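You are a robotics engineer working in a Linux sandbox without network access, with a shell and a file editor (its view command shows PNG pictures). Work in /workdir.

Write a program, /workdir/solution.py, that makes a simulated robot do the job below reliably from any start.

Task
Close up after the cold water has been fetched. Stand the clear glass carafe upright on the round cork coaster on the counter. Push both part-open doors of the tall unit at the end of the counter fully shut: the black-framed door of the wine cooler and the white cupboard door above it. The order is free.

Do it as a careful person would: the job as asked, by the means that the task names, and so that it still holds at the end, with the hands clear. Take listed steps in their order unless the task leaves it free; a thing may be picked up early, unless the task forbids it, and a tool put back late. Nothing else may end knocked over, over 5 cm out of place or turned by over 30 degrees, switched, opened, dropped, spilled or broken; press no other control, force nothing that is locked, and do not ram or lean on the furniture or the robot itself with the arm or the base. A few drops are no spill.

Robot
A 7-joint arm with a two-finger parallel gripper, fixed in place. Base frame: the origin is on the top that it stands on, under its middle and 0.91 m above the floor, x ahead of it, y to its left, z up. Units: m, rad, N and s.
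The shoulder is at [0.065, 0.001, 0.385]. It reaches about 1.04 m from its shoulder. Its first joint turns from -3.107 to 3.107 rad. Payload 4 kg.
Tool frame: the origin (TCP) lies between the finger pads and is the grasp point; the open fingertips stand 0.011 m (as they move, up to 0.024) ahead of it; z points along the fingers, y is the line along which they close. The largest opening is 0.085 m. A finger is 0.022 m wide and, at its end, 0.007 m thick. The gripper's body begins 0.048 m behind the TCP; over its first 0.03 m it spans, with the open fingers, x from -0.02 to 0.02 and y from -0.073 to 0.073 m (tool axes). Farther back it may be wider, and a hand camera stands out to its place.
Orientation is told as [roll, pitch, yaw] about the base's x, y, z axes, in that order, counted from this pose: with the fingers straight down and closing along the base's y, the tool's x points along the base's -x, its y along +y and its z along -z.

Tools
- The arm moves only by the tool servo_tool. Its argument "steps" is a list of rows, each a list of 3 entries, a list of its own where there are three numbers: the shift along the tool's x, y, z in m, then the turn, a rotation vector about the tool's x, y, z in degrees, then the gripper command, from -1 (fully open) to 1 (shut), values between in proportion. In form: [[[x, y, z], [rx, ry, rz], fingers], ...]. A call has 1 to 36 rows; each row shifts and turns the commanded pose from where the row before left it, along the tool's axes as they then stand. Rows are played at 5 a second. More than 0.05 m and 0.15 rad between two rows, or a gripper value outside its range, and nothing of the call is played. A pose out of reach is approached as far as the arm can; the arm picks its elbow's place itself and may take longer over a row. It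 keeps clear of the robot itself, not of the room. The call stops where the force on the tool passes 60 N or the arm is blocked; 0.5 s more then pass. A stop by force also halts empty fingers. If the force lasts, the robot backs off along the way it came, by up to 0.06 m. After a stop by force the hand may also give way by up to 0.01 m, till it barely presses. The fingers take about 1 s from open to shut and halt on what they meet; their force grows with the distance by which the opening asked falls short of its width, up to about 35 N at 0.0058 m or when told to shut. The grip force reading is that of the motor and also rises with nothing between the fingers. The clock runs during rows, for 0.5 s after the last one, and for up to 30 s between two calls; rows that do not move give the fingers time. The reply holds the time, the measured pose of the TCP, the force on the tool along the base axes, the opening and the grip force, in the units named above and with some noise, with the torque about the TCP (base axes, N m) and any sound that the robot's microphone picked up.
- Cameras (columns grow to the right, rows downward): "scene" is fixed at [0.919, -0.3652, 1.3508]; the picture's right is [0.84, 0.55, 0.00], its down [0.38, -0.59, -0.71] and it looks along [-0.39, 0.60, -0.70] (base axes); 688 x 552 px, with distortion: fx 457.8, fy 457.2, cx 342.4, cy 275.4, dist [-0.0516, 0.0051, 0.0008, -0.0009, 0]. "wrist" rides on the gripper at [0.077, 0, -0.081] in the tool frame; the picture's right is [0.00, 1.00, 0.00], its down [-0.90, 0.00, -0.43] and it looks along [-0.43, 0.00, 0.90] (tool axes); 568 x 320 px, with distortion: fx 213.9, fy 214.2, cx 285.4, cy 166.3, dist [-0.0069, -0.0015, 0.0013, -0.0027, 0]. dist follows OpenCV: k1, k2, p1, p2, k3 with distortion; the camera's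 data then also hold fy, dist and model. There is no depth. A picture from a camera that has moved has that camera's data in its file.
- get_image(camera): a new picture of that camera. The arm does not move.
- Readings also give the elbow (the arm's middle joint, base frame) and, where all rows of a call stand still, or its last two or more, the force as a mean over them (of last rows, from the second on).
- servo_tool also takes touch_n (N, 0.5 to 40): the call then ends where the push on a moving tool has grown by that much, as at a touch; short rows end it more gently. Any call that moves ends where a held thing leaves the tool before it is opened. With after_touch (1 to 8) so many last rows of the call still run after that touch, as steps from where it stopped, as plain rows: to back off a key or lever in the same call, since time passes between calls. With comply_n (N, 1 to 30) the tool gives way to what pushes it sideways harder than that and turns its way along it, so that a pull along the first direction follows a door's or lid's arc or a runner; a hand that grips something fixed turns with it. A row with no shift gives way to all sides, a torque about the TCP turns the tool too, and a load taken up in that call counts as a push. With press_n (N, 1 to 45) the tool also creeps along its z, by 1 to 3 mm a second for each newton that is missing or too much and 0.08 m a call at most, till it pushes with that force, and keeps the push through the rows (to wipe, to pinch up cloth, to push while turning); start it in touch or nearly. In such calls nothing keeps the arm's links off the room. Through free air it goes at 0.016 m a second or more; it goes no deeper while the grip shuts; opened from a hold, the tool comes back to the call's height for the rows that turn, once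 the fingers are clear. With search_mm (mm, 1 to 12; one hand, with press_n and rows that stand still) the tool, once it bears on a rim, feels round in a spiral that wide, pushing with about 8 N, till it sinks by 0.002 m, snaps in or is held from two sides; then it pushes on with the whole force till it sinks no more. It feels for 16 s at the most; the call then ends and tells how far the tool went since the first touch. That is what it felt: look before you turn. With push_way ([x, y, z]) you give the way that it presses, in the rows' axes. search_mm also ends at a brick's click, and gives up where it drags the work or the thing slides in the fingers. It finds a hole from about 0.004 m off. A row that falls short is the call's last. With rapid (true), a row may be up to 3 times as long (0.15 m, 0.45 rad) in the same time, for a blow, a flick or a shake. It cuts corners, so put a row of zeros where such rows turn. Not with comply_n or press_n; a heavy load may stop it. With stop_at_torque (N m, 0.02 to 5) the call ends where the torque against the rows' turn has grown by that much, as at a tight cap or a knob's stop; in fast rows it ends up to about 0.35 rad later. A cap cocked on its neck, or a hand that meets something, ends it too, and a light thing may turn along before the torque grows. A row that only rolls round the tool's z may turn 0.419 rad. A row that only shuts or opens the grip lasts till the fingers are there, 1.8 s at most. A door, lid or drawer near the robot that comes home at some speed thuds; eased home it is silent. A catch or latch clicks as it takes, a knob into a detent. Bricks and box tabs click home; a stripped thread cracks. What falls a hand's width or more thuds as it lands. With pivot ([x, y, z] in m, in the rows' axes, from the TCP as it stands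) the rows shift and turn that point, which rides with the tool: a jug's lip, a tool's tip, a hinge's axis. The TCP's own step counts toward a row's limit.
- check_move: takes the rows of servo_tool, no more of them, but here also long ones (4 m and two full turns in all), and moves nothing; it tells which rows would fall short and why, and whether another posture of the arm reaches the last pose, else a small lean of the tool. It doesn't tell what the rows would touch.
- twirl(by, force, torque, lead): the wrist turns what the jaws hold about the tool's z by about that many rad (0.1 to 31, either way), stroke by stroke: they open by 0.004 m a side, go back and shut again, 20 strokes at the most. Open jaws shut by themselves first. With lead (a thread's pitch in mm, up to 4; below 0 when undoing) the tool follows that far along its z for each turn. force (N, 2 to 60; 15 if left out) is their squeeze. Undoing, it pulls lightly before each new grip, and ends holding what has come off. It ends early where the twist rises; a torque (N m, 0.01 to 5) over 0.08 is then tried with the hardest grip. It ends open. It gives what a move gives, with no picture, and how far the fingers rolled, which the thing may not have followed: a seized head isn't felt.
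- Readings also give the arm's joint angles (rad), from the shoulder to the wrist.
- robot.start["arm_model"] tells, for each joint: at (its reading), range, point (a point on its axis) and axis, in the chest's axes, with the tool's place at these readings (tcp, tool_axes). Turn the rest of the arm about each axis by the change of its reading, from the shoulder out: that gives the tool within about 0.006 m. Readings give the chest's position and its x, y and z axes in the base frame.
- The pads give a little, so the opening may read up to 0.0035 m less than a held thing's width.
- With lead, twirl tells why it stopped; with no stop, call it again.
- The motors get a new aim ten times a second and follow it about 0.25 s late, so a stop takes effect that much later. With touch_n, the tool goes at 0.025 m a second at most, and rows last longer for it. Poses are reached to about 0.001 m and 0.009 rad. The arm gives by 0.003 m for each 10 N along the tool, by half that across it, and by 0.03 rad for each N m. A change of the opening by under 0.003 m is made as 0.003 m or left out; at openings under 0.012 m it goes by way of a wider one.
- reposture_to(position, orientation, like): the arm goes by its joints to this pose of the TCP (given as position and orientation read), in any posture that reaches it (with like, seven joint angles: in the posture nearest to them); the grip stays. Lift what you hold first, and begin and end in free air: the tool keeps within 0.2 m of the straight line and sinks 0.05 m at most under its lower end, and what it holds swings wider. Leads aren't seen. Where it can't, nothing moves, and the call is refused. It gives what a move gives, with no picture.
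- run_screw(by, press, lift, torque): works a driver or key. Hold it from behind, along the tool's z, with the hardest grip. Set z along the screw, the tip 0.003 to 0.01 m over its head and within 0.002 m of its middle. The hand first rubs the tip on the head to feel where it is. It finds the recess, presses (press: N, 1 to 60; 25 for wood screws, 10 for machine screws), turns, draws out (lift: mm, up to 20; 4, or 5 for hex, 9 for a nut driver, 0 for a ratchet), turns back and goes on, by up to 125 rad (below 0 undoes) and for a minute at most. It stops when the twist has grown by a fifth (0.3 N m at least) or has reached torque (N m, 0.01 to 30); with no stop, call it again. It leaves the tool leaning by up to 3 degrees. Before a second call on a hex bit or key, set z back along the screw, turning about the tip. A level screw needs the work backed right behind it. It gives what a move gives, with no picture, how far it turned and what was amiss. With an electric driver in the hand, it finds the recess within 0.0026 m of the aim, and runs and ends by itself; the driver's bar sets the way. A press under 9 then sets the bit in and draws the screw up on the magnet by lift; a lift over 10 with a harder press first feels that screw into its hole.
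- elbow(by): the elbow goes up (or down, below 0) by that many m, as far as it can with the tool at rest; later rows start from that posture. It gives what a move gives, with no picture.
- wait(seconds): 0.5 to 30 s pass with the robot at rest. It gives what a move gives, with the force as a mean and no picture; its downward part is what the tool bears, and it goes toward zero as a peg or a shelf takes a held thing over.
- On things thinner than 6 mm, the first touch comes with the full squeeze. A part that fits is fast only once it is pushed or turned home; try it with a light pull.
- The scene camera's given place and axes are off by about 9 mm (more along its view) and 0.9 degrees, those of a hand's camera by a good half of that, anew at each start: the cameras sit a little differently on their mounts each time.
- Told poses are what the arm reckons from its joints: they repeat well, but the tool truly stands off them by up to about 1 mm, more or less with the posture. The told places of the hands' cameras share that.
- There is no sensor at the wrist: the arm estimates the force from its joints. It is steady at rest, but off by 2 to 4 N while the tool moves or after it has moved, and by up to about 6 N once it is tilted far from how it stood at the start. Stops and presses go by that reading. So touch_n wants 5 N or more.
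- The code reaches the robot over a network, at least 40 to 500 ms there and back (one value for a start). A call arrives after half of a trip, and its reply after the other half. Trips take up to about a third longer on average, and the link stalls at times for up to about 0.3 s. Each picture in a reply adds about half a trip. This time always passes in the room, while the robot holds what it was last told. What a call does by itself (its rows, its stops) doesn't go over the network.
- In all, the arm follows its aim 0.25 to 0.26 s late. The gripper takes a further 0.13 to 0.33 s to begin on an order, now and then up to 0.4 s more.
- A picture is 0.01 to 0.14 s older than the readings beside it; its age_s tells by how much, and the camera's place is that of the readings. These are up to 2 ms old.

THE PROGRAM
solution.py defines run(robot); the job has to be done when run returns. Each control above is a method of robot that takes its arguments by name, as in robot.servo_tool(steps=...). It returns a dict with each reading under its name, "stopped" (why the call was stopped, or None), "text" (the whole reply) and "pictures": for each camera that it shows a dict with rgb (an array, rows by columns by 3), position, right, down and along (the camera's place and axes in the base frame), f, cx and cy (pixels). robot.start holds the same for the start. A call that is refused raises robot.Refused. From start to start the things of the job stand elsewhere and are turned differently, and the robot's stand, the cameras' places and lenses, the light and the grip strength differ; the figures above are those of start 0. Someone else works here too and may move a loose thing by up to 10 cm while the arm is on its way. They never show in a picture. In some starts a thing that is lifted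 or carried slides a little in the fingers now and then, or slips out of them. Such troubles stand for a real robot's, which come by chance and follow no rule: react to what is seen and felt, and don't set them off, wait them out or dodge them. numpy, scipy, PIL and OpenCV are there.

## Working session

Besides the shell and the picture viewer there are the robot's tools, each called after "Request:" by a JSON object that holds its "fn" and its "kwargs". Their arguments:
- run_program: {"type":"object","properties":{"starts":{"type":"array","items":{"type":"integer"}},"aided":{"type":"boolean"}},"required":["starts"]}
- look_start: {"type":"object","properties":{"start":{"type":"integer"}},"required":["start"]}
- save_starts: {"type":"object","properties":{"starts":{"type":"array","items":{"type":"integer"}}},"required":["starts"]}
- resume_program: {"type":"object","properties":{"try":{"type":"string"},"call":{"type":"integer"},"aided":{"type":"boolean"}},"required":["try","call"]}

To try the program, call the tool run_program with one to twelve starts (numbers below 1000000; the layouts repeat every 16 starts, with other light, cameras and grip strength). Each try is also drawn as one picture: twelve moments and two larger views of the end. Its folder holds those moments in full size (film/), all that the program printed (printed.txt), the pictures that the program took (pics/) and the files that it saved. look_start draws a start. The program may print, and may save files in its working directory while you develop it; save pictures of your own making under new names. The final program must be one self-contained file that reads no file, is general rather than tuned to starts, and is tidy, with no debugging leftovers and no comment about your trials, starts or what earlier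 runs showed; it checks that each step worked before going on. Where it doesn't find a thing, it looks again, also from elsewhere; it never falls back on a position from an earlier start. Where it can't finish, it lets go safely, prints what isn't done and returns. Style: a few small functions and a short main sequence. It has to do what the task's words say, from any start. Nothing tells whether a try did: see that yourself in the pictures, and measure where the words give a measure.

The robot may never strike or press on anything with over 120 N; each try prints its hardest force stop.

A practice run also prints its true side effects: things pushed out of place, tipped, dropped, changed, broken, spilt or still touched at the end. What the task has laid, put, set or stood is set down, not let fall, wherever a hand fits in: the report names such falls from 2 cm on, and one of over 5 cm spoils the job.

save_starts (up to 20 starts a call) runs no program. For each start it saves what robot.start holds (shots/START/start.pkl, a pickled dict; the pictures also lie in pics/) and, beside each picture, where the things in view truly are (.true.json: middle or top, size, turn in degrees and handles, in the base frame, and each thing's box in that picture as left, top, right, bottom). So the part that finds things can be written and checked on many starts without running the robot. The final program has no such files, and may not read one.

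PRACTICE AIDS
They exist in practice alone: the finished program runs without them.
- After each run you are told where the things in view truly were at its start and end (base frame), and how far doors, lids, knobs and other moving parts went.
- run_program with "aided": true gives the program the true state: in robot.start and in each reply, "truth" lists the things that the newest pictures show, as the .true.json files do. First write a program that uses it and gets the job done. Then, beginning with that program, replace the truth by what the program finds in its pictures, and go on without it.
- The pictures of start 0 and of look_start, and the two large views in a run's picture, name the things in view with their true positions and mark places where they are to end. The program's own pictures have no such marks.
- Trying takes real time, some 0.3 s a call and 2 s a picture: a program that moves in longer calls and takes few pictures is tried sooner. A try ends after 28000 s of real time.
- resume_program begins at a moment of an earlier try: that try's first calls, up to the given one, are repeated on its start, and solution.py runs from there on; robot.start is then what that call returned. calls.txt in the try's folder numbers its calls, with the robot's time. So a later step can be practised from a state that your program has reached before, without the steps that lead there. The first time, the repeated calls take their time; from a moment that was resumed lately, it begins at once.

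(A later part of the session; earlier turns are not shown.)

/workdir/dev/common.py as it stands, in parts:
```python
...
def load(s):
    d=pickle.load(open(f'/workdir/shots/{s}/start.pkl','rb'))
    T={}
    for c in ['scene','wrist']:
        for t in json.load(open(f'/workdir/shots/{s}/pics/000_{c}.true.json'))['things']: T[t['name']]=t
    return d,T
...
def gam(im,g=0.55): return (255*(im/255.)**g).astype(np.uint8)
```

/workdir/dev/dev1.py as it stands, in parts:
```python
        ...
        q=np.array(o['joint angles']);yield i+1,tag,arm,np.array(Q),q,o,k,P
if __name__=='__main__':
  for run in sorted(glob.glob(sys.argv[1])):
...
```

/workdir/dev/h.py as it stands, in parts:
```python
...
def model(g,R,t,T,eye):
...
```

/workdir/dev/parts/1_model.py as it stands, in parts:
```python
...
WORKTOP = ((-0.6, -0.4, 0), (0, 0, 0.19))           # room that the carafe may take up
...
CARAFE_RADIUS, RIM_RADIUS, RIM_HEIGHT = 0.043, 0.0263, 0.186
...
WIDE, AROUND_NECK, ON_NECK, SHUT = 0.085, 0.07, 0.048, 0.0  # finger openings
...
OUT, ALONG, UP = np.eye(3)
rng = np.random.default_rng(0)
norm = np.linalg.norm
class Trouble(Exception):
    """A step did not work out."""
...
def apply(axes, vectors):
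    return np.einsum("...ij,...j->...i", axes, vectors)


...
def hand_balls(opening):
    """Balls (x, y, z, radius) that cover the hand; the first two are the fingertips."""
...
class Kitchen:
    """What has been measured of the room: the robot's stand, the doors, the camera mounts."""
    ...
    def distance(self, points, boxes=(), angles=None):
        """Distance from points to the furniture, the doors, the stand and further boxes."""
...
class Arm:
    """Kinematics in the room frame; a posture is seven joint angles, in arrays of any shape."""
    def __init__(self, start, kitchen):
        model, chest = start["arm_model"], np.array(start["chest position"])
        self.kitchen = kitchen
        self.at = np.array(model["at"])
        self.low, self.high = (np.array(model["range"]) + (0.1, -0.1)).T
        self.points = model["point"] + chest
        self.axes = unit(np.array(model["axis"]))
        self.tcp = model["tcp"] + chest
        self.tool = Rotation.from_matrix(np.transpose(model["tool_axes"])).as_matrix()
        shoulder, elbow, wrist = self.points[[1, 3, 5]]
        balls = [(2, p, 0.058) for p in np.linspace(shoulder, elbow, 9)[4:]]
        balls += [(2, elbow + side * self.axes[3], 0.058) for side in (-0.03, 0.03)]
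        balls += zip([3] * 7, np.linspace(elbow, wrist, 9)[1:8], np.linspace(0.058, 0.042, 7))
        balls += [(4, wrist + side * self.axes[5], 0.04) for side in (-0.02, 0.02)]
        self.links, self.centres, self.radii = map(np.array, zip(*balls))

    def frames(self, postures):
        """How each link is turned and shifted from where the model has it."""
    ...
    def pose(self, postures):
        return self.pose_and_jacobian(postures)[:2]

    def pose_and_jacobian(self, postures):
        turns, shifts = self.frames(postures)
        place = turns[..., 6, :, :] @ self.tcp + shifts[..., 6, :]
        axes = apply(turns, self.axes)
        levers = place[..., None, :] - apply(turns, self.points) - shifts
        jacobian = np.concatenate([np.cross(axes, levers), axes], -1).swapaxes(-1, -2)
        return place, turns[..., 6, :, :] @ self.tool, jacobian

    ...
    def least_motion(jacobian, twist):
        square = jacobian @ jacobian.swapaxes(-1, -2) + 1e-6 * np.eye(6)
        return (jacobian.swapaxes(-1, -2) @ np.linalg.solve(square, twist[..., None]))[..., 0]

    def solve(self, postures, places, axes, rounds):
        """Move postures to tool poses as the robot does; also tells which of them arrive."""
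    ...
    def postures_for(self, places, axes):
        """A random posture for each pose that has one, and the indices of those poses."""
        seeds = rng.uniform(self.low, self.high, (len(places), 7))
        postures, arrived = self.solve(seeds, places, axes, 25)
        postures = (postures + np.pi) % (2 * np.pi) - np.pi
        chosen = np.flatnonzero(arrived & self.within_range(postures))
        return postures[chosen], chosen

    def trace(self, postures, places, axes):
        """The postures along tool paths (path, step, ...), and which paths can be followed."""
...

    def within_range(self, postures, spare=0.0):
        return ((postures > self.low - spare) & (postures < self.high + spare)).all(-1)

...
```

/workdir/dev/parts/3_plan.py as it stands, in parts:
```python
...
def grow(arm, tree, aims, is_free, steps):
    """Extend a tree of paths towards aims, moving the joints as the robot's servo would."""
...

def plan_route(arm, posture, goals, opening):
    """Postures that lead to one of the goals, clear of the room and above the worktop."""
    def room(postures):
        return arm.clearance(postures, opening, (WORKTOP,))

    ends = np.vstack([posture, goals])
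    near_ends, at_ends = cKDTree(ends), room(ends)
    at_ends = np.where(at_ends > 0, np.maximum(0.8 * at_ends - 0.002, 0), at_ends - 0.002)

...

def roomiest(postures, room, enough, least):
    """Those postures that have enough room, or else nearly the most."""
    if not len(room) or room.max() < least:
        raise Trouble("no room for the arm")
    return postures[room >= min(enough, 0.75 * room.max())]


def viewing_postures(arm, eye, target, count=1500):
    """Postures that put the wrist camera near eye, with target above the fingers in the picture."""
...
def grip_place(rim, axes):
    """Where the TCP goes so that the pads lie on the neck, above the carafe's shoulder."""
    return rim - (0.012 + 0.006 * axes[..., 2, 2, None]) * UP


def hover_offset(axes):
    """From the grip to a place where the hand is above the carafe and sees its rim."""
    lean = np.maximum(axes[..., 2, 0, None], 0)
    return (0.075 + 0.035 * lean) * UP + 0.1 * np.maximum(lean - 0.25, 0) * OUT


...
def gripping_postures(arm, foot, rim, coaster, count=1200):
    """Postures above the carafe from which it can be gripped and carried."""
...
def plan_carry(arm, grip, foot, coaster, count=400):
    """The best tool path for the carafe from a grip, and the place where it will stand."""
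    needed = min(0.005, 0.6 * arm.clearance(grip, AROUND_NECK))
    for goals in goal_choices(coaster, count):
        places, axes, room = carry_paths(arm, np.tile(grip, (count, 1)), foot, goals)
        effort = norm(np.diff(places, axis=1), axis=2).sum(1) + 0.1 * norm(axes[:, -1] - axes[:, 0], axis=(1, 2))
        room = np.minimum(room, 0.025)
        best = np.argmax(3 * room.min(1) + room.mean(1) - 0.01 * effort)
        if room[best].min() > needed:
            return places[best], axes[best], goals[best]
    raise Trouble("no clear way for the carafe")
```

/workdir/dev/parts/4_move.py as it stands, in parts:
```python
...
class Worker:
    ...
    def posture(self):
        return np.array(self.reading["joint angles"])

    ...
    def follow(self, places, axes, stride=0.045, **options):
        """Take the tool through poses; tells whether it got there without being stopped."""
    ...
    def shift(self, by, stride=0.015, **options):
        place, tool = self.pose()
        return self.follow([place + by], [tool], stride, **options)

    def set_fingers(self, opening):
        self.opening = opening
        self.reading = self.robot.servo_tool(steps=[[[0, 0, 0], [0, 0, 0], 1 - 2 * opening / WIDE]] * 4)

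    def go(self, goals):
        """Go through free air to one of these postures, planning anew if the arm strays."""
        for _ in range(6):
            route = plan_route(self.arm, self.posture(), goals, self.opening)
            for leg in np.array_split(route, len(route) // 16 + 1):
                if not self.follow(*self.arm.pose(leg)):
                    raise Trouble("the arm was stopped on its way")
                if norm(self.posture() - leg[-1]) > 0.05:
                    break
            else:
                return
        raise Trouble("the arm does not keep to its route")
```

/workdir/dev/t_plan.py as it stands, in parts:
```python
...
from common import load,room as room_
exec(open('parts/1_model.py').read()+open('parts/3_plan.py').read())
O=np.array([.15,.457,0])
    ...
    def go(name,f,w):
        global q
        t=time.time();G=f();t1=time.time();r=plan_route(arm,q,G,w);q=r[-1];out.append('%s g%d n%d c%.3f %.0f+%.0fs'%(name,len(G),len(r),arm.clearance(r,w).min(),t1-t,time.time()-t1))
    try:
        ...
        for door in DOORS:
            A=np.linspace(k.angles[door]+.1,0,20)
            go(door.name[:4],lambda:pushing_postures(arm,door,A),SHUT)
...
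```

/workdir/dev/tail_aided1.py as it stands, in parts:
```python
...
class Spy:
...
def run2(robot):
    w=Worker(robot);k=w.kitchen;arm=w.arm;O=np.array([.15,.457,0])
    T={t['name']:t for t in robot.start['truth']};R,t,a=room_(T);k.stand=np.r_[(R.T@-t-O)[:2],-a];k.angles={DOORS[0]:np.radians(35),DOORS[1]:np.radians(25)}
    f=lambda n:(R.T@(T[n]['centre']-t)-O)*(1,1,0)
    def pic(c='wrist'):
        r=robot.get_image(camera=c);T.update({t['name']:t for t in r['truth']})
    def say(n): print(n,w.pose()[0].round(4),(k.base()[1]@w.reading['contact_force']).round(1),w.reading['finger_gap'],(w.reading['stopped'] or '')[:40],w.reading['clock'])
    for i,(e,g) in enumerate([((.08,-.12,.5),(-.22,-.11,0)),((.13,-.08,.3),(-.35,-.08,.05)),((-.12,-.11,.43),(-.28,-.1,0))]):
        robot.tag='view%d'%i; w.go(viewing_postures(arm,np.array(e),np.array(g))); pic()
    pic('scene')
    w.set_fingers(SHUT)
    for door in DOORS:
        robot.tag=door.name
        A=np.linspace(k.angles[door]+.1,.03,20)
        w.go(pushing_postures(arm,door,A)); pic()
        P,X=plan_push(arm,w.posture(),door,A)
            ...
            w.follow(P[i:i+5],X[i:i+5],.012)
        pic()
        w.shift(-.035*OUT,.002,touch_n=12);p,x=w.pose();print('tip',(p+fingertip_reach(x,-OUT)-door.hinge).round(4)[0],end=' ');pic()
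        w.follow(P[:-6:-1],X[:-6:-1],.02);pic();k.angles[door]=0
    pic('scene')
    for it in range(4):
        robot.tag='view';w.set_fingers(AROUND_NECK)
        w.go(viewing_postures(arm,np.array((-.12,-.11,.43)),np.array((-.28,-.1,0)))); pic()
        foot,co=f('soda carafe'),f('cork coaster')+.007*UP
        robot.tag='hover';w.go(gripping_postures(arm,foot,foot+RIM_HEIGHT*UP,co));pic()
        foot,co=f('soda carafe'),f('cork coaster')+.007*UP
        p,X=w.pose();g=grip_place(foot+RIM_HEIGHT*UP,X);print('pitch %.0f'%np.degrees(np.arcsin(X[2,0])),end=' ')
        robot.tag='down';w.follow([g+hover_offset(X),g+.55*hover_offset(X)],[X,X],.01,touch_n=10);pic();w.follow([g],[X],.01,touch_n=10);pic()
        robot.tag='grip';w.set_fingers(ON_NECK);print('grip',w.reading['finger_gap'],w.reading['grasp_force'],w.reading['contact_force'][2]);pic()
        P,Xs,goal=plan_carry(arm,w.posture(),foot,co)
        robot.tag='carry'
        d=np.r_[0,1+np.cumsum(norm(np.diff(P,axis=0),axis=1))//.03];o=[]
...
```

```bash
cd /workdir/dev; cat > dev2.py <<'E'
from dev1 import *
D=[]
for run in sorted(glob.glob('../runs/01[0]_*')+glob.glob('../runs/009_*')):
    st,log=pickle.load(open(f'{run}/log.pkl','rb'));prev=st
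    for tag,n,k,o in log:
        if n!='servo_tool':continue
        if not o['stopped'] and 'touch_n' not in k: D.append((np.array(prev['joint angles']),k['steps'],np.array(o['joint angles']),run[-7:]+tag,o['clock']-prev['clock']))
        prev=o
arm=Arm(st,Kitchen())
N=len(D);L=np.array([len(d[1]) for d in D]);Q0=np.array([d[0] for d in D]);Q1=np.array([d[2] for d in D])
S=4;P=np.zeros((N,36*S,3));X=np.zeros((N,36*S,3,3))
for i,d in enumerate(D):
    p,x=arm.pose(d[0]);j=0
    for sh,r,g in d[1]:
        for f in np.arange(1,S+1)/S: P[i,j:]=p+f*x@sh;X[i,j:]=x@Rotation.from_rotvec(f*np.radians(r)).as_matrix();j+=1
        p=P[i,j-1];x=X[i,j-1]
pickle.dump((st,L,Q0,Q1,P,X,[d[3] for d in D]),open('ik.pkl','wb'));print(N)
for d in D:
    if not np.any([r[0]+r[1] for r in d[1]]) and (np.minimum(d[0]-arm.low,arm.high-d[0])[[0,1,2,4,5,6]].min()<.15): print(d[0],(d[2]-d[0])*1000)
E
python3 dev2.py | tail -12
cat > dev3.py <<'E'
from dev1 import *
st,L,Q0,Q1,P,X,tags=pickle.load(open('ik.pkl','rb'));arm=Arm(st,Kitchen());lo,hi=arm.low-.1,arm.high+.1
def sim(k=0,m=.35,lam=1e-3,ticks=2,its=3,pw=1,clip=9,sel=slice(None),tail=0,W=1):
    q=Q0[sel].copy();l=L[sel];p=P[sel];x=X[sel]
    for t in range(l.max()*ticks+tail):
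        a=t<l*ticks+tail;j=min((t+1)*4//ticks-1,143)
        for it in range(its):
            pl,to,J=arm.pose_and_jacobian(q[a]);e=np.c_[p[a,j]-pl,np.cross(to,x[a,j],axis=-2).sum(-1)/2]
            w=np.r_[1,1,1,W,W,W];J=J*w[:,None];e=e*w
            g=np.clip(k*(np.maximum(0,lo+m-q[a])**pw-np.maximum(0,q[a]-hi+m)**pw),-clip,clip)*(it==0)
            q[a]+=g+(J.swapaxes(1,2)@np.linalg.solve(J@J.swapaxes(1,2)+lam**2*np.eye(6),(e-apply(J,g))[...,None]))[...,0]
    q=arm.solve(q,*arm.pose(Q1[sel]),3)[0]
    return q-Q1[sel]
def rep(n,d): e=norm(d,axis=1);print(n,np.percentile(e,[50,80,90,95,99,100])*1000,'%.1f'%(1000*e.mean()))
near=np.minimum(np.minimum(Q0-lo,hi-Q0),np.minimum(Q1-lo,hi-Q1)).min(1)
if __name__=='__main__':
    far=near>.5
    for t in(1,2,4): rep(('far',t),sim(ticks=t,sel=far))
    for lam in(.03,.1): rep(('far lam',lam),sim(ticks=1,its=20,lam=lam,sel=far))
    for m in(.3,.35,.4,.5):
        for k in(0.1,.2,.4,.8): rep((m,k),sim(k,m,ticks=1,sel=~far))
E
python3 dev3.py
```

```text
827
[-2.02  0.83 -0.62  0.47 -1.25  1.9   0.23] [ 0. -2.  0.  0. -2. -2. -2.]
[ 2.73 -0.89  1.22  0.33 -0.04  1.8  -0.89] [ 0.  0.  0.  1.  0. -2.  0.]
[-1.96  1.13 -2.45  0.37 -2.64 -1.79  0.19] [0. 0. 0. 2. 0. 2. 0.]
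[-1.96  0.92 -1.35  0.17 -0.35  1.97 -0.94] [1. 0. 0. 0. 0. 0. 0.]
[-2.53 -1.57  0.56  2.21 -2.12 -1.8   2.43] [ 0. -2.  0.  0.  1.  0.  0.]
[-0.33  0.84 -1.16  0.28 -0.86  1.81  1.19] [ 1.  1.  0. -2.  0.  2.  0.]
('far', 1) [ 12.97  39.41  52.24  66.27 111.86 124.22] 22.2
('far', 2) [ 12.3   40.34  53.05  65.59 111.3  127.69] 22.3
('far', 4) [ 13.5   39.77  53.42  66.16 109.27 129.51] 22.5
('far lam', 0.03) [ 12.44  40.19  52.68  65.72 111.78 126.58] 22.2
('far lam', 0.1) [ 12.22  40.11  54.06  69.94 110.11 136.39] 22.4
(0.3, 0.1) [ 10.42  27.68  47.45  83.95 242.09 554.14] 23.2
(0.3, 0.2) [ 11.47  33.57  58.41  90.99 220.55 531.33] 25.0
(0.3, 0.4) [ 12.9   39.49  77.55 118.8  223.11 485.15] 29.3
(0.3, 0.8) [ 14.58  49.8   97.8  158.02 302.9  391.54] 36.9
(0.35, 0.1) [ 12.23  32.09  53.45  82.18 223.91 540.57] 24.3
(0.35, 0.2) [ 13.5   41.1   64.39  99.63 188.22 506.65] 28.1
(0.35, 0.4) [ 15.65  54.44  92.36 147.56 245.66 442.12] 36.0
(0.35, 0.8) [ 18.15  80.38 129.18 209.58 349.98 471.73] 49.6
(0.4, 0.1) [ 13.55  38.52  55.63  84.68 205.03 513.02] 26.0
(0.4, 0.2) [ 16.    49.84  81.71 121.74 223.52 455.66] 32.3
(0.4, 0.4) [ 19.14  71.62 124.3  168.   286.47 391.58] 45.3
(0.4, 0.8) [ 24.35 115.8  185.38 249.82 453.03 624.66] 66.5
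(0.5, 0.1) [ 18.16  50.8   79.51 100.01 179.47 434.89] 32.5
(0.5, 0.2) [ 28.07  82.26 118.74 159.52 238.66 331.42] 48.1
(0.5, 0.4) [ 36.57 136.99 191.42 257.03 384.46 582.09] 75.3
(0.5, 0.8) [ 52.46 209.5  306.53 395.86 596.01 924.76] 115.3
```

```bash
cd /workdir/dev; cat > dev4.py <<'E'
from dev3 import *
def man(q,kind=0):
    J=arm.pose_and_jacobian(q)[2];s=np.linalg.svd(J,compute_uv=False);return s.prod(-1) if kind==0 else s[...,-1]
def grad(q,kind): return (man(q[:,None]+1e-3*np.eye(7),kind)-man(q,kind)[:,None])/1e-3
def sim(G=None,Wf=None,ticks=1,sel=slice(None)):
    q=Q0[sel].copy();l=L[sel];p=P[sel];x=X[sel]
    for t in range(l.max()*ticks):
        a=t<l*ticks;j=min((t+1)*4//ticks-1,143)
        for it in range(2):
            pl,to,J=arm.pose_and_jacobian(q[a]);e=np.c_[p[a,j]-pl,np.cross(to,x[a,j],axis=-2).sum(-1)/2]
            d=arm.least_motion(J,e)
            if Wf: w=Wf(q[a],d)**-.5;d=w*arm.least_motion(J*w[:,None],e)
            if G and it==0:
                n=np.linalg.svd(J)[2][:,-1];d=d+G(q[a],d,n)
            q[a]+=d
    q=arm.solve(q,*arm.pose(Q1[sel]),3)[0]
    return q-Q1[sel]
pr=lambda g,n:n*(g*n).sum(1,keepdims=True)
mid=(lo+hi)/2;half=(hi-lo)/2
if __name__=='__main__':
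  b=sim();rep('base',b);far=near>.5
  nv=np.linalg.svd(arm.pose_and_jacobian(Q1)[2])[2][:,-1];y=-(b*nv).sum(1)
  def test(n,**k):
    x=((sim(**k)-b)*nv).sum(1);print(n,'corr all %.2f far %.2f'%(np.corrcoef(x,y)[0,1],np.corrcoef(x[far],y[far])[0,1]),'sign %.2f'%np.mean((x*y>0)[abs(y)>.025]),'slope %.2f'%(x@y/(x@x)))
  sz=lambda d:norm(d,axis=1,keepdims=True)
  test('centre',G=lambda q,d,n:pr(-.002*(q-mid)/half,n))
  test('centre*d',G=lambda q,d,n:pr(-.05*(q-mid)/half,n)*sz(d))
  test('centre^7*d',G=lambda q,d,n:pr(-.05*((q-mid)/half)**7,n)*sz(d))
  test('man',G=lambda q,d,n:pr(.02*grad(q,0),n))
  test('smin',G=lambda q,d,n:pr(.02*grad(q,1),n))
  test('wln',Wf=lambda q,d:1+.1*abs(half**2*2*(q-mid)/((hi-q)*(q-lo))**2)*(d*(q-mid)>0))
  for i in range(7): test(('w',i),Wf=lambda q,d:1+0*q+.2*np.eye(7)[i])
E
python3 dev4.py
```

```text
base [  9.86  28.46  48.25  85.5  215.82 576.72] 22.5
centre corr all 0.23 far 0.12 sign 0.61 slope 1.03
centre*d corr all 0.23 far 0.13 sign 0.61 slope 0.83
centre^7*d corr all 0.48 far 0.12 sign 0.65 slope 8.13
man corr all 0.03 far 0.01 sign 0.51 slope 0.67
smin corr all 0.07 far 0.04 sign 0.49 slope 0.38
wln corr all 0.49 far 0.07 sign 0.61 slope 0.88
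('w', 0) corr all 0.01 far -0.02 sign 0.51 slope 0.04
('w', 1) corr all -0.02 far 0.09 sign 0.47 slope -0.11
('w', 2) corr all -0.01 far 0.06 sign 0.53 slope -0.02
('w', 3) corr all -0.06 far -0.07 sign 0.48 slope -7.91
('w', 4) corr all 0.01 far -0.10 sign 0.47 slope 0.02
('w', 5) corr all 0.07 far -0.07 sign 0.51 slope 0.24
('w', 6) corr all -0.04 far 0.05 sign 0.53 slope -0.09
```

```bash
cd /workdir/dev; cat > dev5.py <<'E'
from dev4 import *
def sim(k=0,lag=0,skip=1):
    q=Q0.copy();H=[q]
    for t in range(skip-1,36+skip,skip):
        a=t<L+skip-1;j=min((t+1)*4-1,143)
        s=q+k*(Q0-q) if not lag else H[max(0,len(H)-1-lag)]
        q=np.where(a[:,None],arm.solve(s,P[:,j],X[:,j],4)[0],q);H.append(q)
    q=arm.solve(q,*arm.pose(Q1),3)[0]
    return q-Q1
b=sim();rep('base',b);far=near>.5
nv=np.linalg.svd(arm.pose_and_jacobian(Q1)[2])[2][:,-1];y=-(b*nv).sum(1)
def test(n,**k):
    x=((sim(**k)-b)*nv).sum(1);print(n,'corr all %.2f far %.2f'%(np.corrcoef(x,y)[0,1],np.corrcoef(x[far],y[far])[0,1]),'sign %.2f'%np.mean((x*y>0)[abs(y)>.025]),'slope %.2f'%(x@y/(x@x)))
if __name__=='__main__':
  for k in(.02,.1,.5,1): test(('ref',k),k=k)
  test('lag',lag=1);test('skip',skip=3);test('skip6',skip=6)
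E
python3 dev5.py
```

```text
base [  9.86  28.46  48.25  85.5  215.82 576.72] 22.5
('ref', 0.02) corr all -0.02 far -0.13 sign 0.45 slope -0.13
('ref', 0.1) corr all -0.01 far -0.11 sign 0.45 slope -0.01
('ref', 0.5) corr all 0.03 far 0.13 sign 0.43 slope 0.04
('ref', 1) corr all -0.00 far 0.15 sign 0.49 slope -0.00
lag corr all -0.03 far 0.15 sign 0.49 slope -0.30
skip corr all -0.02 far 0.16 sign 0.49 slope -0.13
skip6 corr all -0.00 far 0.18 sign 0.47 slope -0.01
```

```bash
cd /workdir/dev; cat > dev6.py <<'E'
from dev5 import *
def elbow(q): t,s=arm.frames(q);return t[:,2]@arm.points[3]+s[:,2]
e=norm(elbow(Q1+b)-elbow(Q1),axis=1)*1000;Qp=Q1+b;mv=norm(Qp-Q0,axis=1)
M=np.minimum(np.minimum(Qp-lo,hi-Qp),np.minimum(Q0-lo,hi-Q0));m=M[:,[0,1,2,4,5,6]].min(1)
for a,c in((0,.1),(.1,.15),(.15,.2),(.2,.25),(.25,.3),(.3,.35),(.35,.4),(.4,.5),(.5,9)):
    s=(m>=a)&(m<c)&(mv>.3);print(a,c,s.sum(),np.percentile(e[s],[50,80,95,100]))
s=(M[:,3]<.35)&(m>.35)&(mv>.2);print('q4',s.sum(),np.percentile(e[s],[50,80,95,100]))
import dev4
for m0 in(.3,.4,.5):
  for k in(3,10,30):
    d=dev4.sim(Wf=lambda q,d:1+k*(np.maximum(0,m0-np.minimum(q-lo,hi-q))/m0)**2*(d*(q-mid)>0));ee=norm(elbow(Q1+d)-elbow(Q1),axis=1)*1000;print(m0,k,np.percentile(ee[(m<.35)&(mv>.3)],[50,80,95,100]))
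print(np.percentile(e[(m<.35)&(mv>.3)],[50,80,95,100]))
E
python3 dev6.py
```

```text
base [  9.86  28.46  48.25  85.5  215.82 576.72] 22.5
0 0.1 9 [  0.71  55.09  88.86 102.78]
0.1 0.15 22 [ 2.32 16.37 47.46 73.77]
0.15 0.2 28 [ 0.98  3.21 38.3  71.45]
0.2 0.25 35 [ 1.99 17.47 25.32 31.51]
0.25 0.3 39 [1.32 3.15 6.69 9.82]
0.3 0.35 24 [ 1.38  3.01 15.84 50.51]
0.35 0.4 29 [ 0.83  2.5   7.52 21.47]
0.4 0.5 83 [ 0.94  2.49  5.65 11.66]
0.5 9 319 [ 1.14  2.84  5.41 21.63]
q4 110 [0.81 2.51 4.18 7.55]
0.3 3 [  1.7    5.17  36.92 100.84]
0.3 10 [ 1.72  6.53 31.34 96.64]
0.3 30 [ 1.9   8.2  29.56 86.63]
0.4 3 [ 1.76  6.03 32.53 98.81]
0.4 10 [ 2.29  7.92 26.06 90.61]
0.4 30 [ 2.74 12.18 27.09 71.84]
0.5 3 [ 1.96  5.97 29.42 95.83]
0.5 10 [ 2.84  9.78 25.45 82.59]
0.5 30 [ 3.95 16.24 32.64 55.23]
[  1.53   3.75  41.25 102.78]
```

```bash
cd /workdir/dev; cat > dev7.py <<'E'
from dev5 import *
def elbow(q): t,s=arm.frames(q);return t[:,2]@arm.points[3]+s[:,2]
e=norm(elbow(Q1+b)-elbow(Q1),axis=1)*1000;Qp=Q1+b;mv=norm(Qp-Q0,axis=1)
T=arm.trace(Q0,P[:,3::4],X[:,3::4])[0];J=arm.pose_and_jacobian(T)[2]
for m0 in(.3,.35,.4,.45,.5):
  for w4 in (1,0):
    g=(np.clip(T,lo+m0,hi-m0)-T)*[1,1,1,w4,1,1,1];dr=norm(g-arm.least_motion(J,apply(J,g)),axis=-1).max(1)
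    print(m0,w4,'%.2f'%np.corrcoef(dr[mv>.3],e[mv>.3])[0,1],[(a,int(s.sum()),np.percentile(e[s],[80,100]).round().tolist()) for a,c in((0,.01),(.01,.03),(.03,.05),(.05,.07),(.07,.1),(.1,1)) for s in [(dr>=a)&(dr<c)&(mv>.3)] if s.any()])
E
python3 dev7.py
```

```text
base [  9.86  28.46  48.25  85.5  215.82 576.72] 22.5
0.3 1 0.48 [(0, 501, [3.0, 51.0]), (0.01, 35, [3.0, 21.0]), (0.03, 25, [19.0, 103.0]), (0.05, 17, [24.0, 74.0]), (0.07, 6, [40.0, 48.0]), (0.1, 4, [55.0, 68.0])]
0.3 0 0.48 [(0, 501, [3.0, 51.0]), (0.01, 35, [3.0, 21.0]), (0.03, 25, [19.0, 103.0]), (0.05, 17, [24.0, 74.0]), (0.07, 6, [40.0, 48.0]), (0.1, 4, [55.0, 68.0])]
0.35 1 0.51 [(0, 460, [3.0, 22.0]), (0.01, 54, [3.0, 51.0]), (0.03, 23, [2.0, 7.0]), (0.05, 26, [18.0, 103.0]), (0.07, 17, [25.0, 74.0]), (0.1, 8, [47.0, 68.0])]
0.35 0 0.51 [(0, 460, [3.0, 22.0]), (0.01, 54, [3.0, 51.0]), (0.03, 23, [2.0, 7.0]), (0.05, 26, [18.0, 103.0]), (0.07, 17, [25.0, 74.0]), (0.1, 8, [47.0, 68.0])]
0.4 1 0.54 [(0, 433, [3.0, 22.0]), (0.01, 52, [3.0, 21.0]), (0.03, 32, [3.0, 3.0]), (0.05, 19, [3.0, 18.0]), (0.07, 37, [18.0, 103.0]), (0.1, 15, [47.0, 74.0])]
0.4 0 0.53 [(0, 434, [3.0, 22.0]), (0.01, 51, [3.0, 21.0]), (0.03, 33, [3.0, 3.0]), (0.05, 18, [3.0, 18.0]), (0.07, 37, [18.0, 103.0]), (0.1, 15, [47.0, 74.0])]
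0.45 1 0.54 [(0, 411, [3.0, 22.0]), (0.01, 48, [2.0, 6.0]), (0.03, 32, [3.0, 21.0]), (0.05, 27, [3.0, 10.0]), (0.07, 26, [3.0, 18.0]), (0.1, 44, [35.0, 103.0])]
0.45 0 0.54 [(0, 411, [3.0, 22.0]), (0.01, 48, [2.0, 6.0]), (0.03, 32, [3.0, 21.0]), (0.05, 28, [2.0, 10.0]), (0.07, 25, [3.0, 18.0]), (0.1, 44, [35.0, 103.0])]
0.5 1 0.54 [(0, 383, [3.0, 22.0]), (0.01, 45, [3.0, 11.0]), (0.03, 36, [2.0, 6.0]), (0.05, 36, [2.0, 21.0]), (0.07, 33, [3.0, 10.0]), (0.1, 55, [25.0, 103.0])]
0.5 0 0.54 [(0, 383, [3.0, 22.0]), (0.01, 46, [3.0, 11.0]), (0.03, 36, [2.0, 6.0]), (0.05, 35, [2.0, 21.0]), (0.07, 33, [3.0, 10.0]), (0.1, 55, [25.0, 103.0])]
```

```bash
cd /workdir/dev
python3 - <<'E'
s=open('parts/1_model.py').read()
a=s.index("    def within_range(self");
s=s[:a]+'''    def strain(self, postures):
        """Above 1 where the arm is nearly singular or would steer away from a joint limit."""
        jacobian = self.pose_and_jacobian(postures)[2]
        relief = np.clip(postures, self.low + 0.45, self.high - 0.45) - postures
        drift = norm(relief - self.least_motion(jacobian, apply(jacobian, relief)), axis=-1)
        agility = np.sqrt(abs(np.linalg.det(jacobian @ jacobian.swapaxes(-1, -2))))
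        return np.max([abs(relief).max(-1) / 0.37, drift / 0.09, 2 - agility / 0.015], axis=0)

    def clearance(self, postures, opening, boxes=(), angles=None, strain=1.0):
        """Free room round the arm; postures with more than that strain have none.

        With angles, those doors are being pushed and the fingertips do not count.
        """
        hand = hand_balls(opening)[2 if angles else 0:]
        turns, shifts = self.frames(postures)
        links = np.r_[self.links, [6] * len(hand)]
        centres = np.vstack([self.centres, self.tcp + hand[:, :3] @ self.tool.T])
        balls = apply(turns[..., links, :, :], centres) + shifts[..., links, :]
        room = self.kitchen.distance(balls, boxes, angles) - np.r_[self.radii, hand[:, 3]]
        own = norm(balls[..., links == 6, :] - balls[..., :1, :], axis=-1) - hand[:, 3] - 0.09
        spare_reach = 0.09 * postures[..., 3:4] ** 2
        least = np.concatenate([room, own, spare_reach], -1).min(-1)
        return np.where(self.strain(postures) < strain, least, -1.0)
'''
s=s.replace("""self.low, self.high = (np.array(model["range"]) + (0.1, -0.1)).T""","""self.low, self.high = np.transpose(model["range"])""")
s=s.replace("arrived & self.within_range(postures)","arrived & (self.strain(postures) < 0.95)")
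open('parts/1_model.py','w').write(s)
s=open('parts/3_plan.py').read()
a=s.index("def plan_route");b=s.index("def roomiest")
s=s[:a]+'''def free_air(arm, posture, goals, opening):
    """A test for postures on a route: well clear of everything, less so near cramped ends."""
    ends = np.vstack([posture, goals])
    near_ends, room_at_ends = cKDTree(ends), arm.clearance(ends, opening, (WORKTOP,), strain=np.inf)
    strain_at_ends = arm.strain(ends)

    def is_free(postures, slack=0.0):
        away, end = near_ends.query(postures)
        beyond = np.maximum(away - 0.6, 0)
        wanted = np.minimum(room_at_ends[end] - 0.002 + 0.025 * beyond, 0.04)
        strain = np.maximum(strain_at_ends[end] + 0.1 - beyond, 1) + slack
        room = arm.clearance(postures, opening, (WORKTOP,), strain=strain)
        return room > wanted - (0.2 + slack) * abs(wanted)

    return is_free


def retrace(arm, posture, route, is_free, slack):
    """The postures that a route's tool path leads to from this posture, if they will do."""
    (traced,), (possible,) = arm.trace(posture[None], *arm.pose(route[None]))
    if possible and norm(traced[-1] - route[-1]) < 2 * slack ** 2 and is_free(traced, slack).all():
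        return traced
    return None


def plan_route(arm, posture, goals, is_free):
    """Postures that lead to one of the goals, found by growing trees from both ends."""
    ours, theirs = [[posture]], [[goal] for goal in goals]
    for round_ in range(60):
        if round_:
            for tree in (ours, theirs):
                aims = [tree[i][-1] for i in rng.integers(len(tree), size=60)] + rng.normal(0, 0.7, (60, 7))
                aims[:20] = rng.uniform(arm.low, arm.high, (20, 7))
                grow(arm, tree, aims, is_free, 20)
            aims = np.array([ours[i][-1] for i in rng.integers(len(ours), size=40)])
            grow(arm, theirs, aims, is_free, 60)
        tails = [theirs[i] for i in rng.permutation(len(theirs))[:150]]
        heads = grow(arm, ours, np.array([tail[-1] for tail in tails]), is_free, 130)
        joined = [head + tail[::-1] for head, tail in zip(heads, tails) if norm(head[-1] - tail[-1]) < 0.2]
        for route in sorted(joined, key=len)[:12]:
            route = retrace(arm, posture, np.array(route), is_free, 0.2)
            if route is not None:
                return route
    raise Trouble("no clear way for the arm")


'''+s[b:]
s=s.replace("needed = min(0.005, 0.6 * arm.clearance(grip, AROUND_NECK))","needed = min(0.005, 0.6 * arm.clearance(grip, AROUND_NECK, strain=np.inf))")
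open('parts/3_plan.py','w').write(s)
s=open('parts/4_move.py').read()
a=s.index("    def go(self")
s=s[:a]+'''    def go(self, goals):
        """Go through free air to one of these postures, planning anew if the arm strays."""
        for _ in range(8):
            is_free = free_air(self.arm, self.posture(), goals, self.opening)
            route = plan_route(self.arm, self.posture(), goals, is_free)
            while route is not None:
                if not self.follow(*self.arm.pose(route[:10])):
                    raise Trouble("the arm was stopped on its way")
                if len(route) <= 10:
                    return
                route = retrace(self.arm, self.posture(), route[10:], is_free, 0.35)
        raise Trouble("the arm does not keep to its route")
'''
open('parts/4_move.py','w').write(s)
s=open('t_plan.py').read()
s=s.replace("plan_route(arm,q,G,w)","plan_route(arm,q,G,free_air(arm,q,G,w))").replace("+.1,0,20","+.07,0,20").replace("arm.clearance(r,w).min()","arm.clearance(r,w,strain=9).min()")
s=s.replace("        go('v2'","        go('v3',lambda:viewing_postures(arm,np.array([.13,-.08,.3]),np.array([-.35,-.08,.05])),WIDE)\n        go('v2'")
open('t_plan.py','w').write(s)
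E
export OMP_NUM_THREADS=1 OPENBLAS_NUM_THREADS=1; (timeout 570 python3 t_plan.py 0 1 2 3 4 > o1 2>&1 & timeout 570 python3 t_plan.py 5 6 7 11 12 > o2 2>&1; wait); cat o1 o2
```

```text
0 v1 g325 n23 c0.076 0+0s | v3 g276 n20 c0.074 0+0s | v2 g162 n60 c0.077 0+1s | wine g54 n56 c0.021 1+0s | room 0.018 z 0.53 | cupb g29 n31 c0.012 1+1s | room 0.019 z 0.99 | hover g66 n73 c0.024 2+1s | pitch 50 grip 0.073 carry 0.026 direct True
1 v1 g284 n43 c0.033 0+1s | v3 g194 n34 c0.061 0+0s | v2 g176 n22 c0.048 0+0s | wine g10 n84 c0.021 1+1s | room 0.018 z 0.47 | cupb g11 n52 c0.009 1+13s | room 0.012 z 0.78 | hover g138 n68 c0.024 3+2s | pitch 47 grip 0.038 carry 0.038 direct True
2 v1 g317 n36 c0.078 0+1s | v3 g232 n24 c0.078 0+0s | v2 g180 n58 c0.077 0+1s | wine g71 n93 c0.028 1+1s | room 0.020 z 0.59 | cupb g23 n108 c0.016 1+1s | room 0.012 z 0.88 | hover g44 n151 c0.005 2+1s | pitch -8 grip 0.006 carry 0.006 direct True
3 v1 g331 n25 c0.042 0+0s | v3 g225 n24 c0.052 0+0s | v2 g168 n47 c0.035 0+1s | wine g45 n127 c0.021 1+1s | room 0.016 z 0.51 | cupb g35 n65 c0.014 1+0s | room 0.010 z 0.75 | hover g65 n114 c0.004 4+1s | pitch -7 grip 0.007 carry 0.007 direct False
4 v1 g303 n34 c0.034 0+1s | v3 g192 n23 c0.061 0+0s | v2 g193 n69 c0.045 0+1s | wine g12 n59 c0.026 1+1s | room 0.017 z 0.52 | cupb g9 n59 c0.009 1+6s | room 0.011 z 0.89 | hover g18 n83 c0.017 2+1s | pitch -16 grip 0.021 carry 0.021 direct True
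5 v1 g207 n88 c0.026 0+0s | v3 g198 n138 c0.044 0+2s | v2 g62 n153 c0.034 0+6s | wine g33 n74 c0.022 1+4s | room 0.019 z 0.53 | cupb g22 n81 c0.017 1+1s | room 0.015 z 0.81 | hover g32 n201 c0.012 2+3s | pitch -16 grip 0.016 carry 0.016 direct True
6 v1 g276 n87 c0.033 0+1s | v3 g169 n16 c0.078 0+0s | v2 g184 n100 c0.053 0+1s | wine g11 n68 c0.018 1+1s | room 0.014 z 0.43 | cupb g11 n90 c0.012 1+1s | room 0.015 z 0.78 | hover g129 n125 c0.008 2+5s | pitch 59 grip 0.010 carry 0.010 direct True
7 v1 g305 n24 c0.078 0+1s | v3 g260 n162 c0.035 0+1s | v2 g156 n91 c0.038 0+2s | wine g83 n52 c0.026 1+1s | room 0.020 z 0.54 | cupb g22 n113 c0.012 1+1s | room 0.010 z 0.84 | hover g52 n146 c0.005 3+2s | pitch -2 grip 0.007 carry 0.007 direct True
11 v1 g206 n144 c0.023 0+2s | v3 g208 n18 c0.038 0+1s | v2 g72 n178 c0.033 0+2s | wine g42 n78 c0.026 1+1s | room 0.016 z 0.47 | cupb g21 n17 c0.016 1+0s | room 0.014 z 0.77 | hover g109 n79 c0.013 2+1s | pitch 23 grip 0.032 carry 0.028 direct True
12 v1 g258 n89 c0.028 0+0s | v3 g208 n94 c0.047 0+1s | v2 g16 n327 c0.031 0+6s | wine g51 n70 c0.022 1+1s | room 0.017 z 0.42 | cupb g17 n43 c0.015 1+3s | room 0.010 z 0.80 | hover g8 n116 c0.017 3+1s | pitch -7 grip 0.025 carry 0.011 direct True
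```

```bash
cd /workdir/dev; cat > show2.py <<'E'
import pickle,sys,numpy as np,cv2
from common import gam
tags=sys.argv[1].split(',');rows=[]
for r in sys.argv[2:]:
    st,log=pickle.load(open(f'../runs/{r}/log.pkl','rb'));ims=[]
    for t in tags:
        p=[o['pictures']['wrist'] for tag,n,k,o in log if tag==t and 'wrist' in o.get('pictures',{})]
        im=np.ascontiguousarray(gam(p[0]['rgb'],.7)[:,:,::-1]) if p else np.zeros((320,568,3),'u1');cv2.putText(im,f'{r} {t}',(5,20),0,.6,(0,255,0),2);ims.append(im)
    rows.append(np.hstack(ims))
cv2.imwrite('z.png',np.vstack(rows))
E
rm -f z.png; python3 show2.py view0,view1,view2 009_start0 009_start2 010_start5 010_start6 010_start12
```

```text
(no output)
```

View /workdir/dev/z.png

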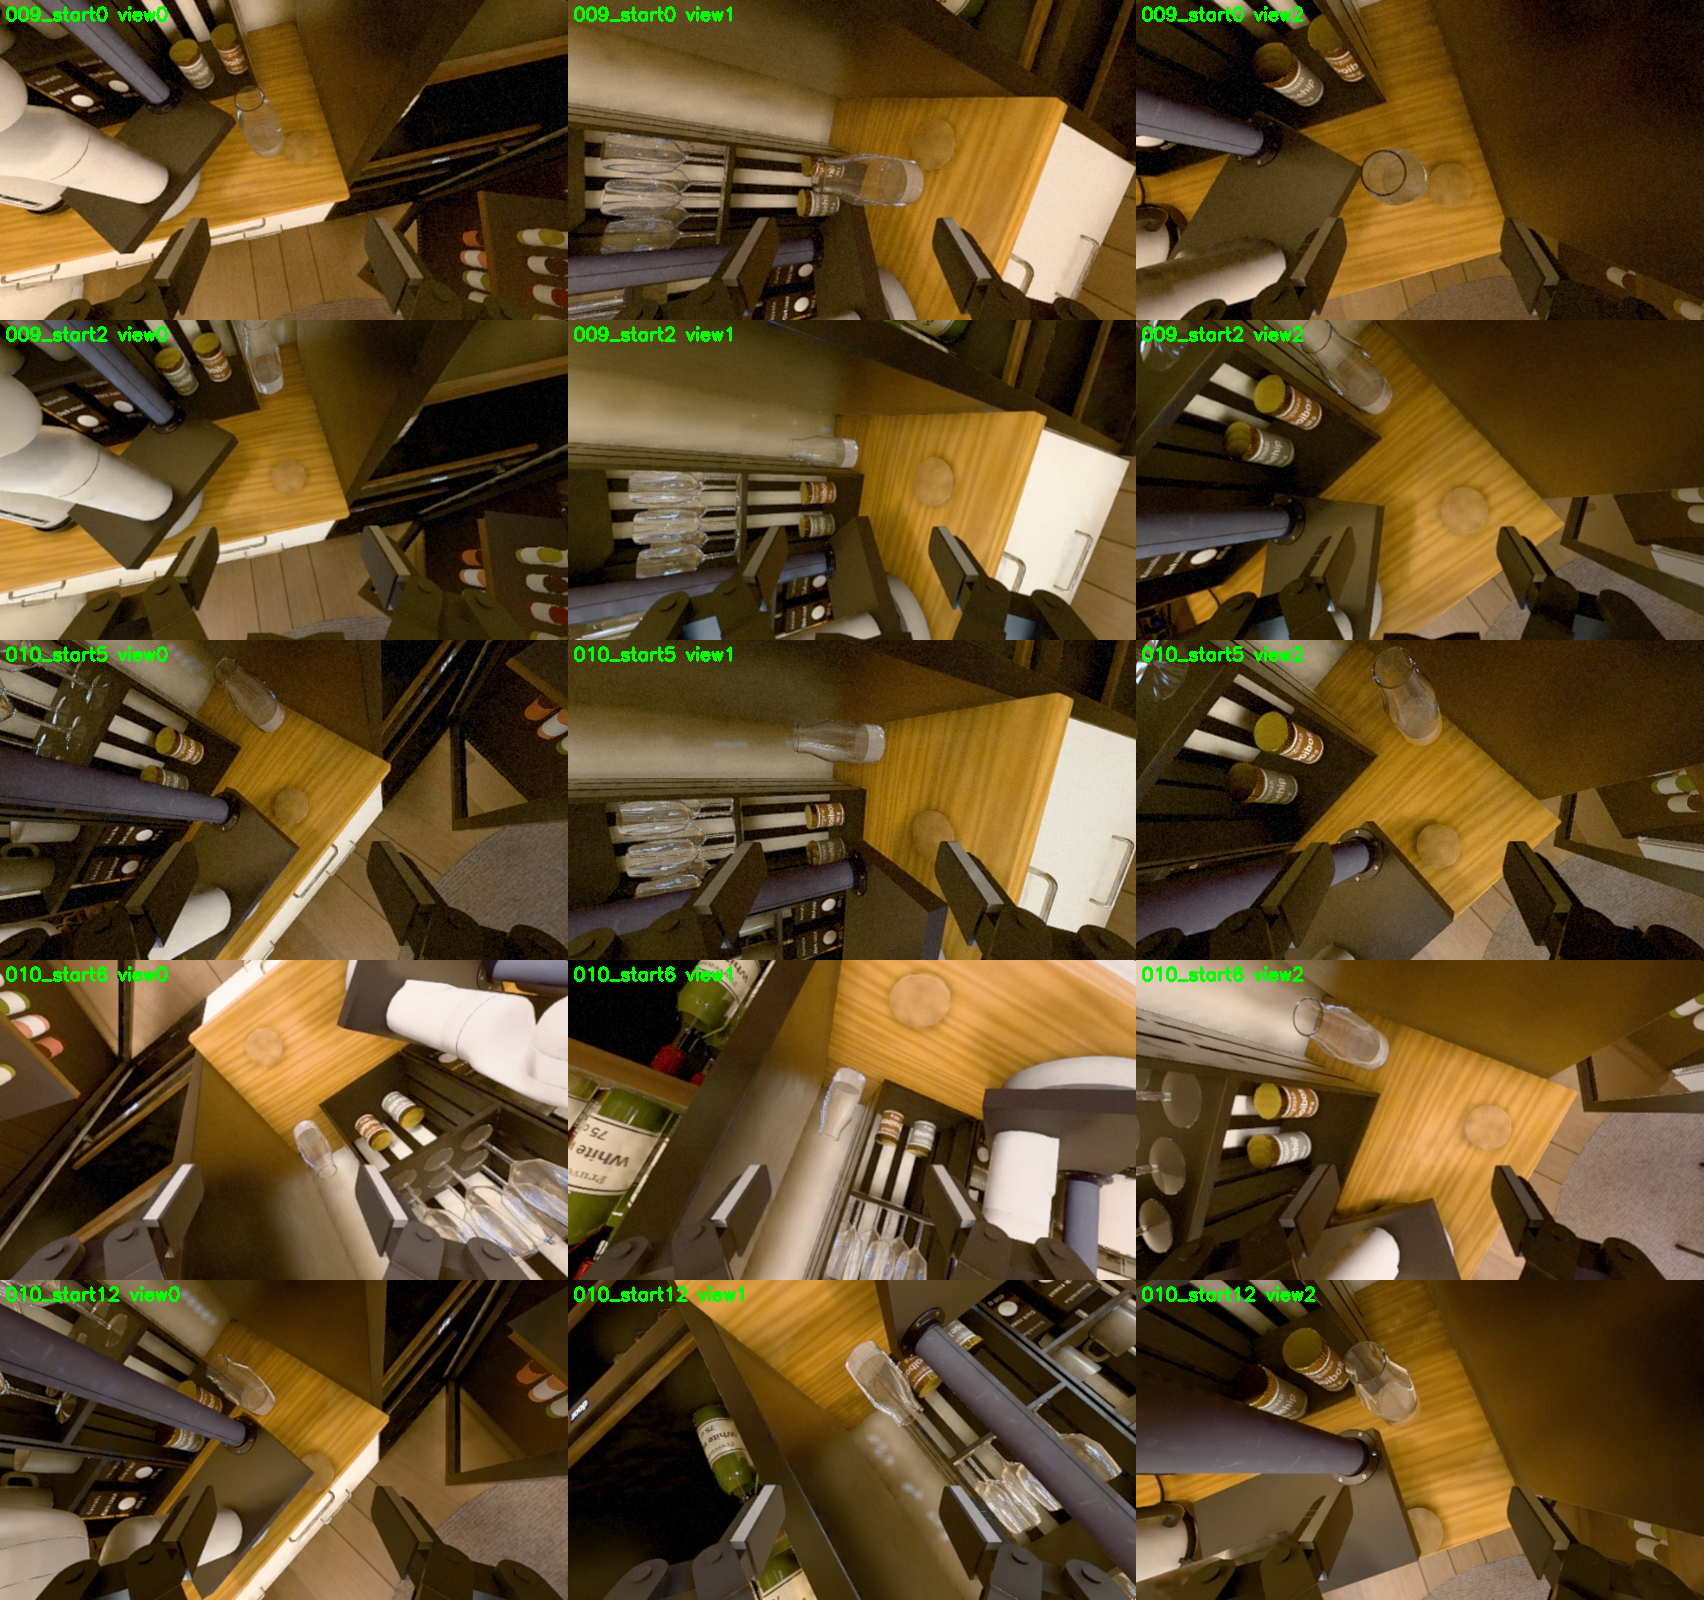

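```bash
cd /workdir/dev
python3 - <<'E'
from common import *
for s in range(16):
    d,T=load(s);o=[]
    for n in('cork coaster','soda carafe'):
        c=np.array(T[n]['centre'][:2]);dd=np.maximum(np.array([-.0894,-.125])-c,c-[.1207,.216]);o+=[c,round(np.linalg.norm(np.maximum(dd,0))+min(dd.max(),0),3)]
    print(s,*o)
s=open('tail_aided1.py').read()
a=s.index("    for i,(e,g) in enumerate")
open('head_aided.py','w').write(s[:a])
E
cat > x.py <<'E'
    w.set_fingers(AROUND_NECK)
    foot,co=f('soda carafe'),f('cork coaster')+.007*UP+.075*ALONG
    robot.tag='hover';w.go(gripping_postures(arm,foot,foot+RIM_HEIGHT*UP,co));pic()
    foot=f('soda carafe')
    p,X=w.pose();g=grip_place(foot+RIM_HEIGHT*UP,X)
    w.follow([g+hover_offset(X),g],[X,X],.01,touch_n=10);w.set_fingers(ON_NECK);pic()
    P,Xs,goal=plan_carry(arm,w.posture(),foot,co);print(goal,co)
    w.follow(P,Xs,.008);pic();say('above')
    for i in range(8):
        ok=w.shift(-.008*ALONG,.002,touch_n=6);pic();say(T['soda carafe']['centre'])
        if not ok: break
    w.shift(.008*(i+1)*ALONG,.004);pic('scene')
    w.shift(-.02*UP,.002,touch_n=8);w.set_fingers(AROUND_NECK);pic();w.shift(.075*UP);pic();print(T['soda carafe'])
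E
cat parts/1_model.py parts/3_plan.py parts/4_move.py head_aided.py x.py > ../solution.py
```

```text
0 [0.267 0.264] 0.154 [0.187 0.231] 0.068
1 [ 0.163 -0.191] 0.078 [ 0.333 -0.11 ] 0.212
2 [0.255 0.222] 0.134 [0.037 0.45 ] 0.234
3 [0.199 0.078] 0.078 [0.074 0.429] 0.213
4 [ 0.147 -0.243] 0.121 [ 0.344 -0.228] 0.246
5 [0.024 0.26 ] 0.044 [-0.176  0.41 ] 0.212
6 [ 0.209 -0.262] 0.163 [ 0.456 -0.083] 0.335
7 [0.149 0.301] 0.09 [0.043 0.453] 0.237
8 [0.323 0.166] 0.202 [0.069 0.268] 0.052
9 [0.238 0.076] 0.117 [0.197 0.183] 0.076
10 [ 0.117 -0.228] 0.103 [ 0.243 -0.11 ] 0.122
11 [0.077 0.283] 0.067 [-0.118  0.282] 0.072
12 [0.102 0.209] -0.007 [-0.14   0.257] 0.065
13 [0.191 0.185] 0.07 [0.151 0.387] 0.174
14 [ 0.146 -0.238] 0.116 [ 0.295 -0.08 ] 0.174
15 [0.263 0.15 ] 0.142 [0.131 0.334] 0.118
```

Request:
{"fn": "run_program", "kwargs": {"starts": [12], "aided": true}}

```text
start 12: the program ran to its end; ended at 133 s after 54 calls; force stops 0; side effects: none; picture: runs/011_start12/film.png
truly, at the start (base frame, m): soda carafe middle [-0.14, 0.257, 0.093], turned -13.0 degrees; cork coaster middle [0.102, 0.209, 0.004], turned -141.0 degrees; high cupboard door middle [0.247, 0.737, 1.025], turned to 25.0 degrees (shut 0.0, open 100.0); wine cooler door middle [0.295, 0.751, -0.079], turned to 35.0 degrees (shut 0.0, open 105.0)
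truly, at the end (base frame, m): soda carafe middle [-0.097, 0.322, 0.093], turned -36.0 degrees; cork coaster middle [0.102, 0.209, 0.004], turned -141.0 degrees; high cupboard door middle [0.247, 0.737, 1.025], turned to 25.0 degrees (shut 0.0, open 100.0); wine cooler door middle [0.295, 0.751, -0.079], turned to 35.0 degrees (shut 0.0, open 105.0); red wine bottle middle [-0.072, 0.51, 0.412], turned 94.0 degrees; wine glass middle [-0.265, 0.195, 0.392], turned 90.0 degrees; caddy lid middle [-0.26, 0.15, 0.109], turned 90.0 degrees; red wine bottle middle [-0.071, 0.51, 0.07], turned 79.0 degrees; wine glass middle [-0.265, 0.11, 0.392], turned 90.0 degrees; white wine bottle middle [-0.073, 0.607, 0.412], turned 100.0 degrees; rooibos caddy middle [-0.26, 0.15, 0.063], turned 90.0 degrees; white wine bottle middle [-0.165, 0.605, 0.412], turned 96.0 degrees; caddy lid middle [-0.24, 0.04, 0.109], turned 90.0 degrees; white wine bottle middle [-0.261, 0.607, 0.412], turned 92.0 degrees; white wine bottle middle [-0.071, 0.607, 0.07], turned 88.0 degrees; white wine bottle middle [-0.166, 0.606, 0.07], turned 85.0 degrees
truly, parts that move: high cupboard door turns from 0 (shut) to 100 (open) degrees: 25 at the start, 25 to 25 on the way, 25 at the end; wine cooler door turns from 0 (shut) to 105 (open) degrees: 35 at the start, 35 to 35 on the way, 35 at the end; kettle lid turns from 0 (shut) to 82 (open) degrees: -0 at the start, -0 to -0 on the way, -0 at the end; kettle switch turns from 0 (shut) to 14 (open) degrees: 0 at the start, 0 to 0 on the way, 0 at the end; upper right coffee drawer slides from 0 (shut) to 403 (open) mm: 0 at the start, 0 to 0 on the way, 0 at the end
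[-0.24627888 -0.11560576  0.        ] [-0.048 -0.123  0.007]
above [-0.2461 -0.1156  0.1947] [-0.1 -1.  -4.7] 0.0557  103.0
[-0.097, 0.284, 0.108] [-0.2466 -0.1232  0.1949] [ 0.2  0.8 -4.7] 0.0557  105.2
[-0.097, 0.276, 0.108] [-0.2462 -0.1309  0.1953] [ 0.2  1.2 -4.3] 0.0557  107.2
[-0.097, 0.268, 0.108] [-0.2466 -0.1389  0.1944] [ 0.6  0.5 -4.6] 0.0557  109.5
[-0.096, 0.26, 0.108] [-0.246  -0.1469  0.1943] [-0.5  0.4 -3.8] 0.0557  111.6
[-0.097, 0.257, 0.108] [-0.2462 -0.1502  0.1949] [ 0.5  1.5 -4.5] 0.0557  113.7
[-0.097, 0.257, 0.108] [-0.2462 -0.1502  0.1949] [ 0.6  1.5 -4.4] 0.0557  115.8
[-0.097, 0.257, 0.108] [-0.2462 -0.1502  0.1949] [ 0.6  1.5 -4.4] 0.0557  118.0
[-0.097, 0.257, 0.108] [-0.2462 -0.1503  0.1949] [ 0.5  1.4 -4.4] 0.0557  120.1
{'name': 'soda carafe', 'centre': [-0.097, 0.322, 0.093], 'size': [0.086, 0.086, 0.186], 'yaw': -36.0, 'tilt': 0, 'foot_top_z': [0.0, 0.186]}
```

```bash
cd /workdir; python3 - <<'E'
import pickle
st,log=pickle.load(open('runs/011_start12/log.pkl','rb'))
for i,(tag,n,k,o) in enumerate(log):
    if n=='servo_tool':
        x=[l for l in o['text'].split('\n') if l.split(':')[0] not in('clock','position','orientation','contact_force','mean force','ft_torque','finger_gap','grasp_force','joint angles','elbow',"joints allow a turn about the tool's z of",'chest position','chest axes')]
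        if x: print(i,o['stopped'],x,o['position'],o['orientation'],o['joint angles'])
E
```

```text
49 stopped in row 10: the force on the tool changed by as much as was asked; the commanded pose now lies on the row's line, as far along as the tool got ["stopped in row 10: the force on the tool changed by as much as was asked; the commanded pose now lies on the row's line, as far along as the tool got"] [-0.0969, 0.3207, 0.1802] [-0.003, -0.234, -2.652] [1.278, 0.665, -0.782, 2.077, 0.38, 0.616, -1.775]
```

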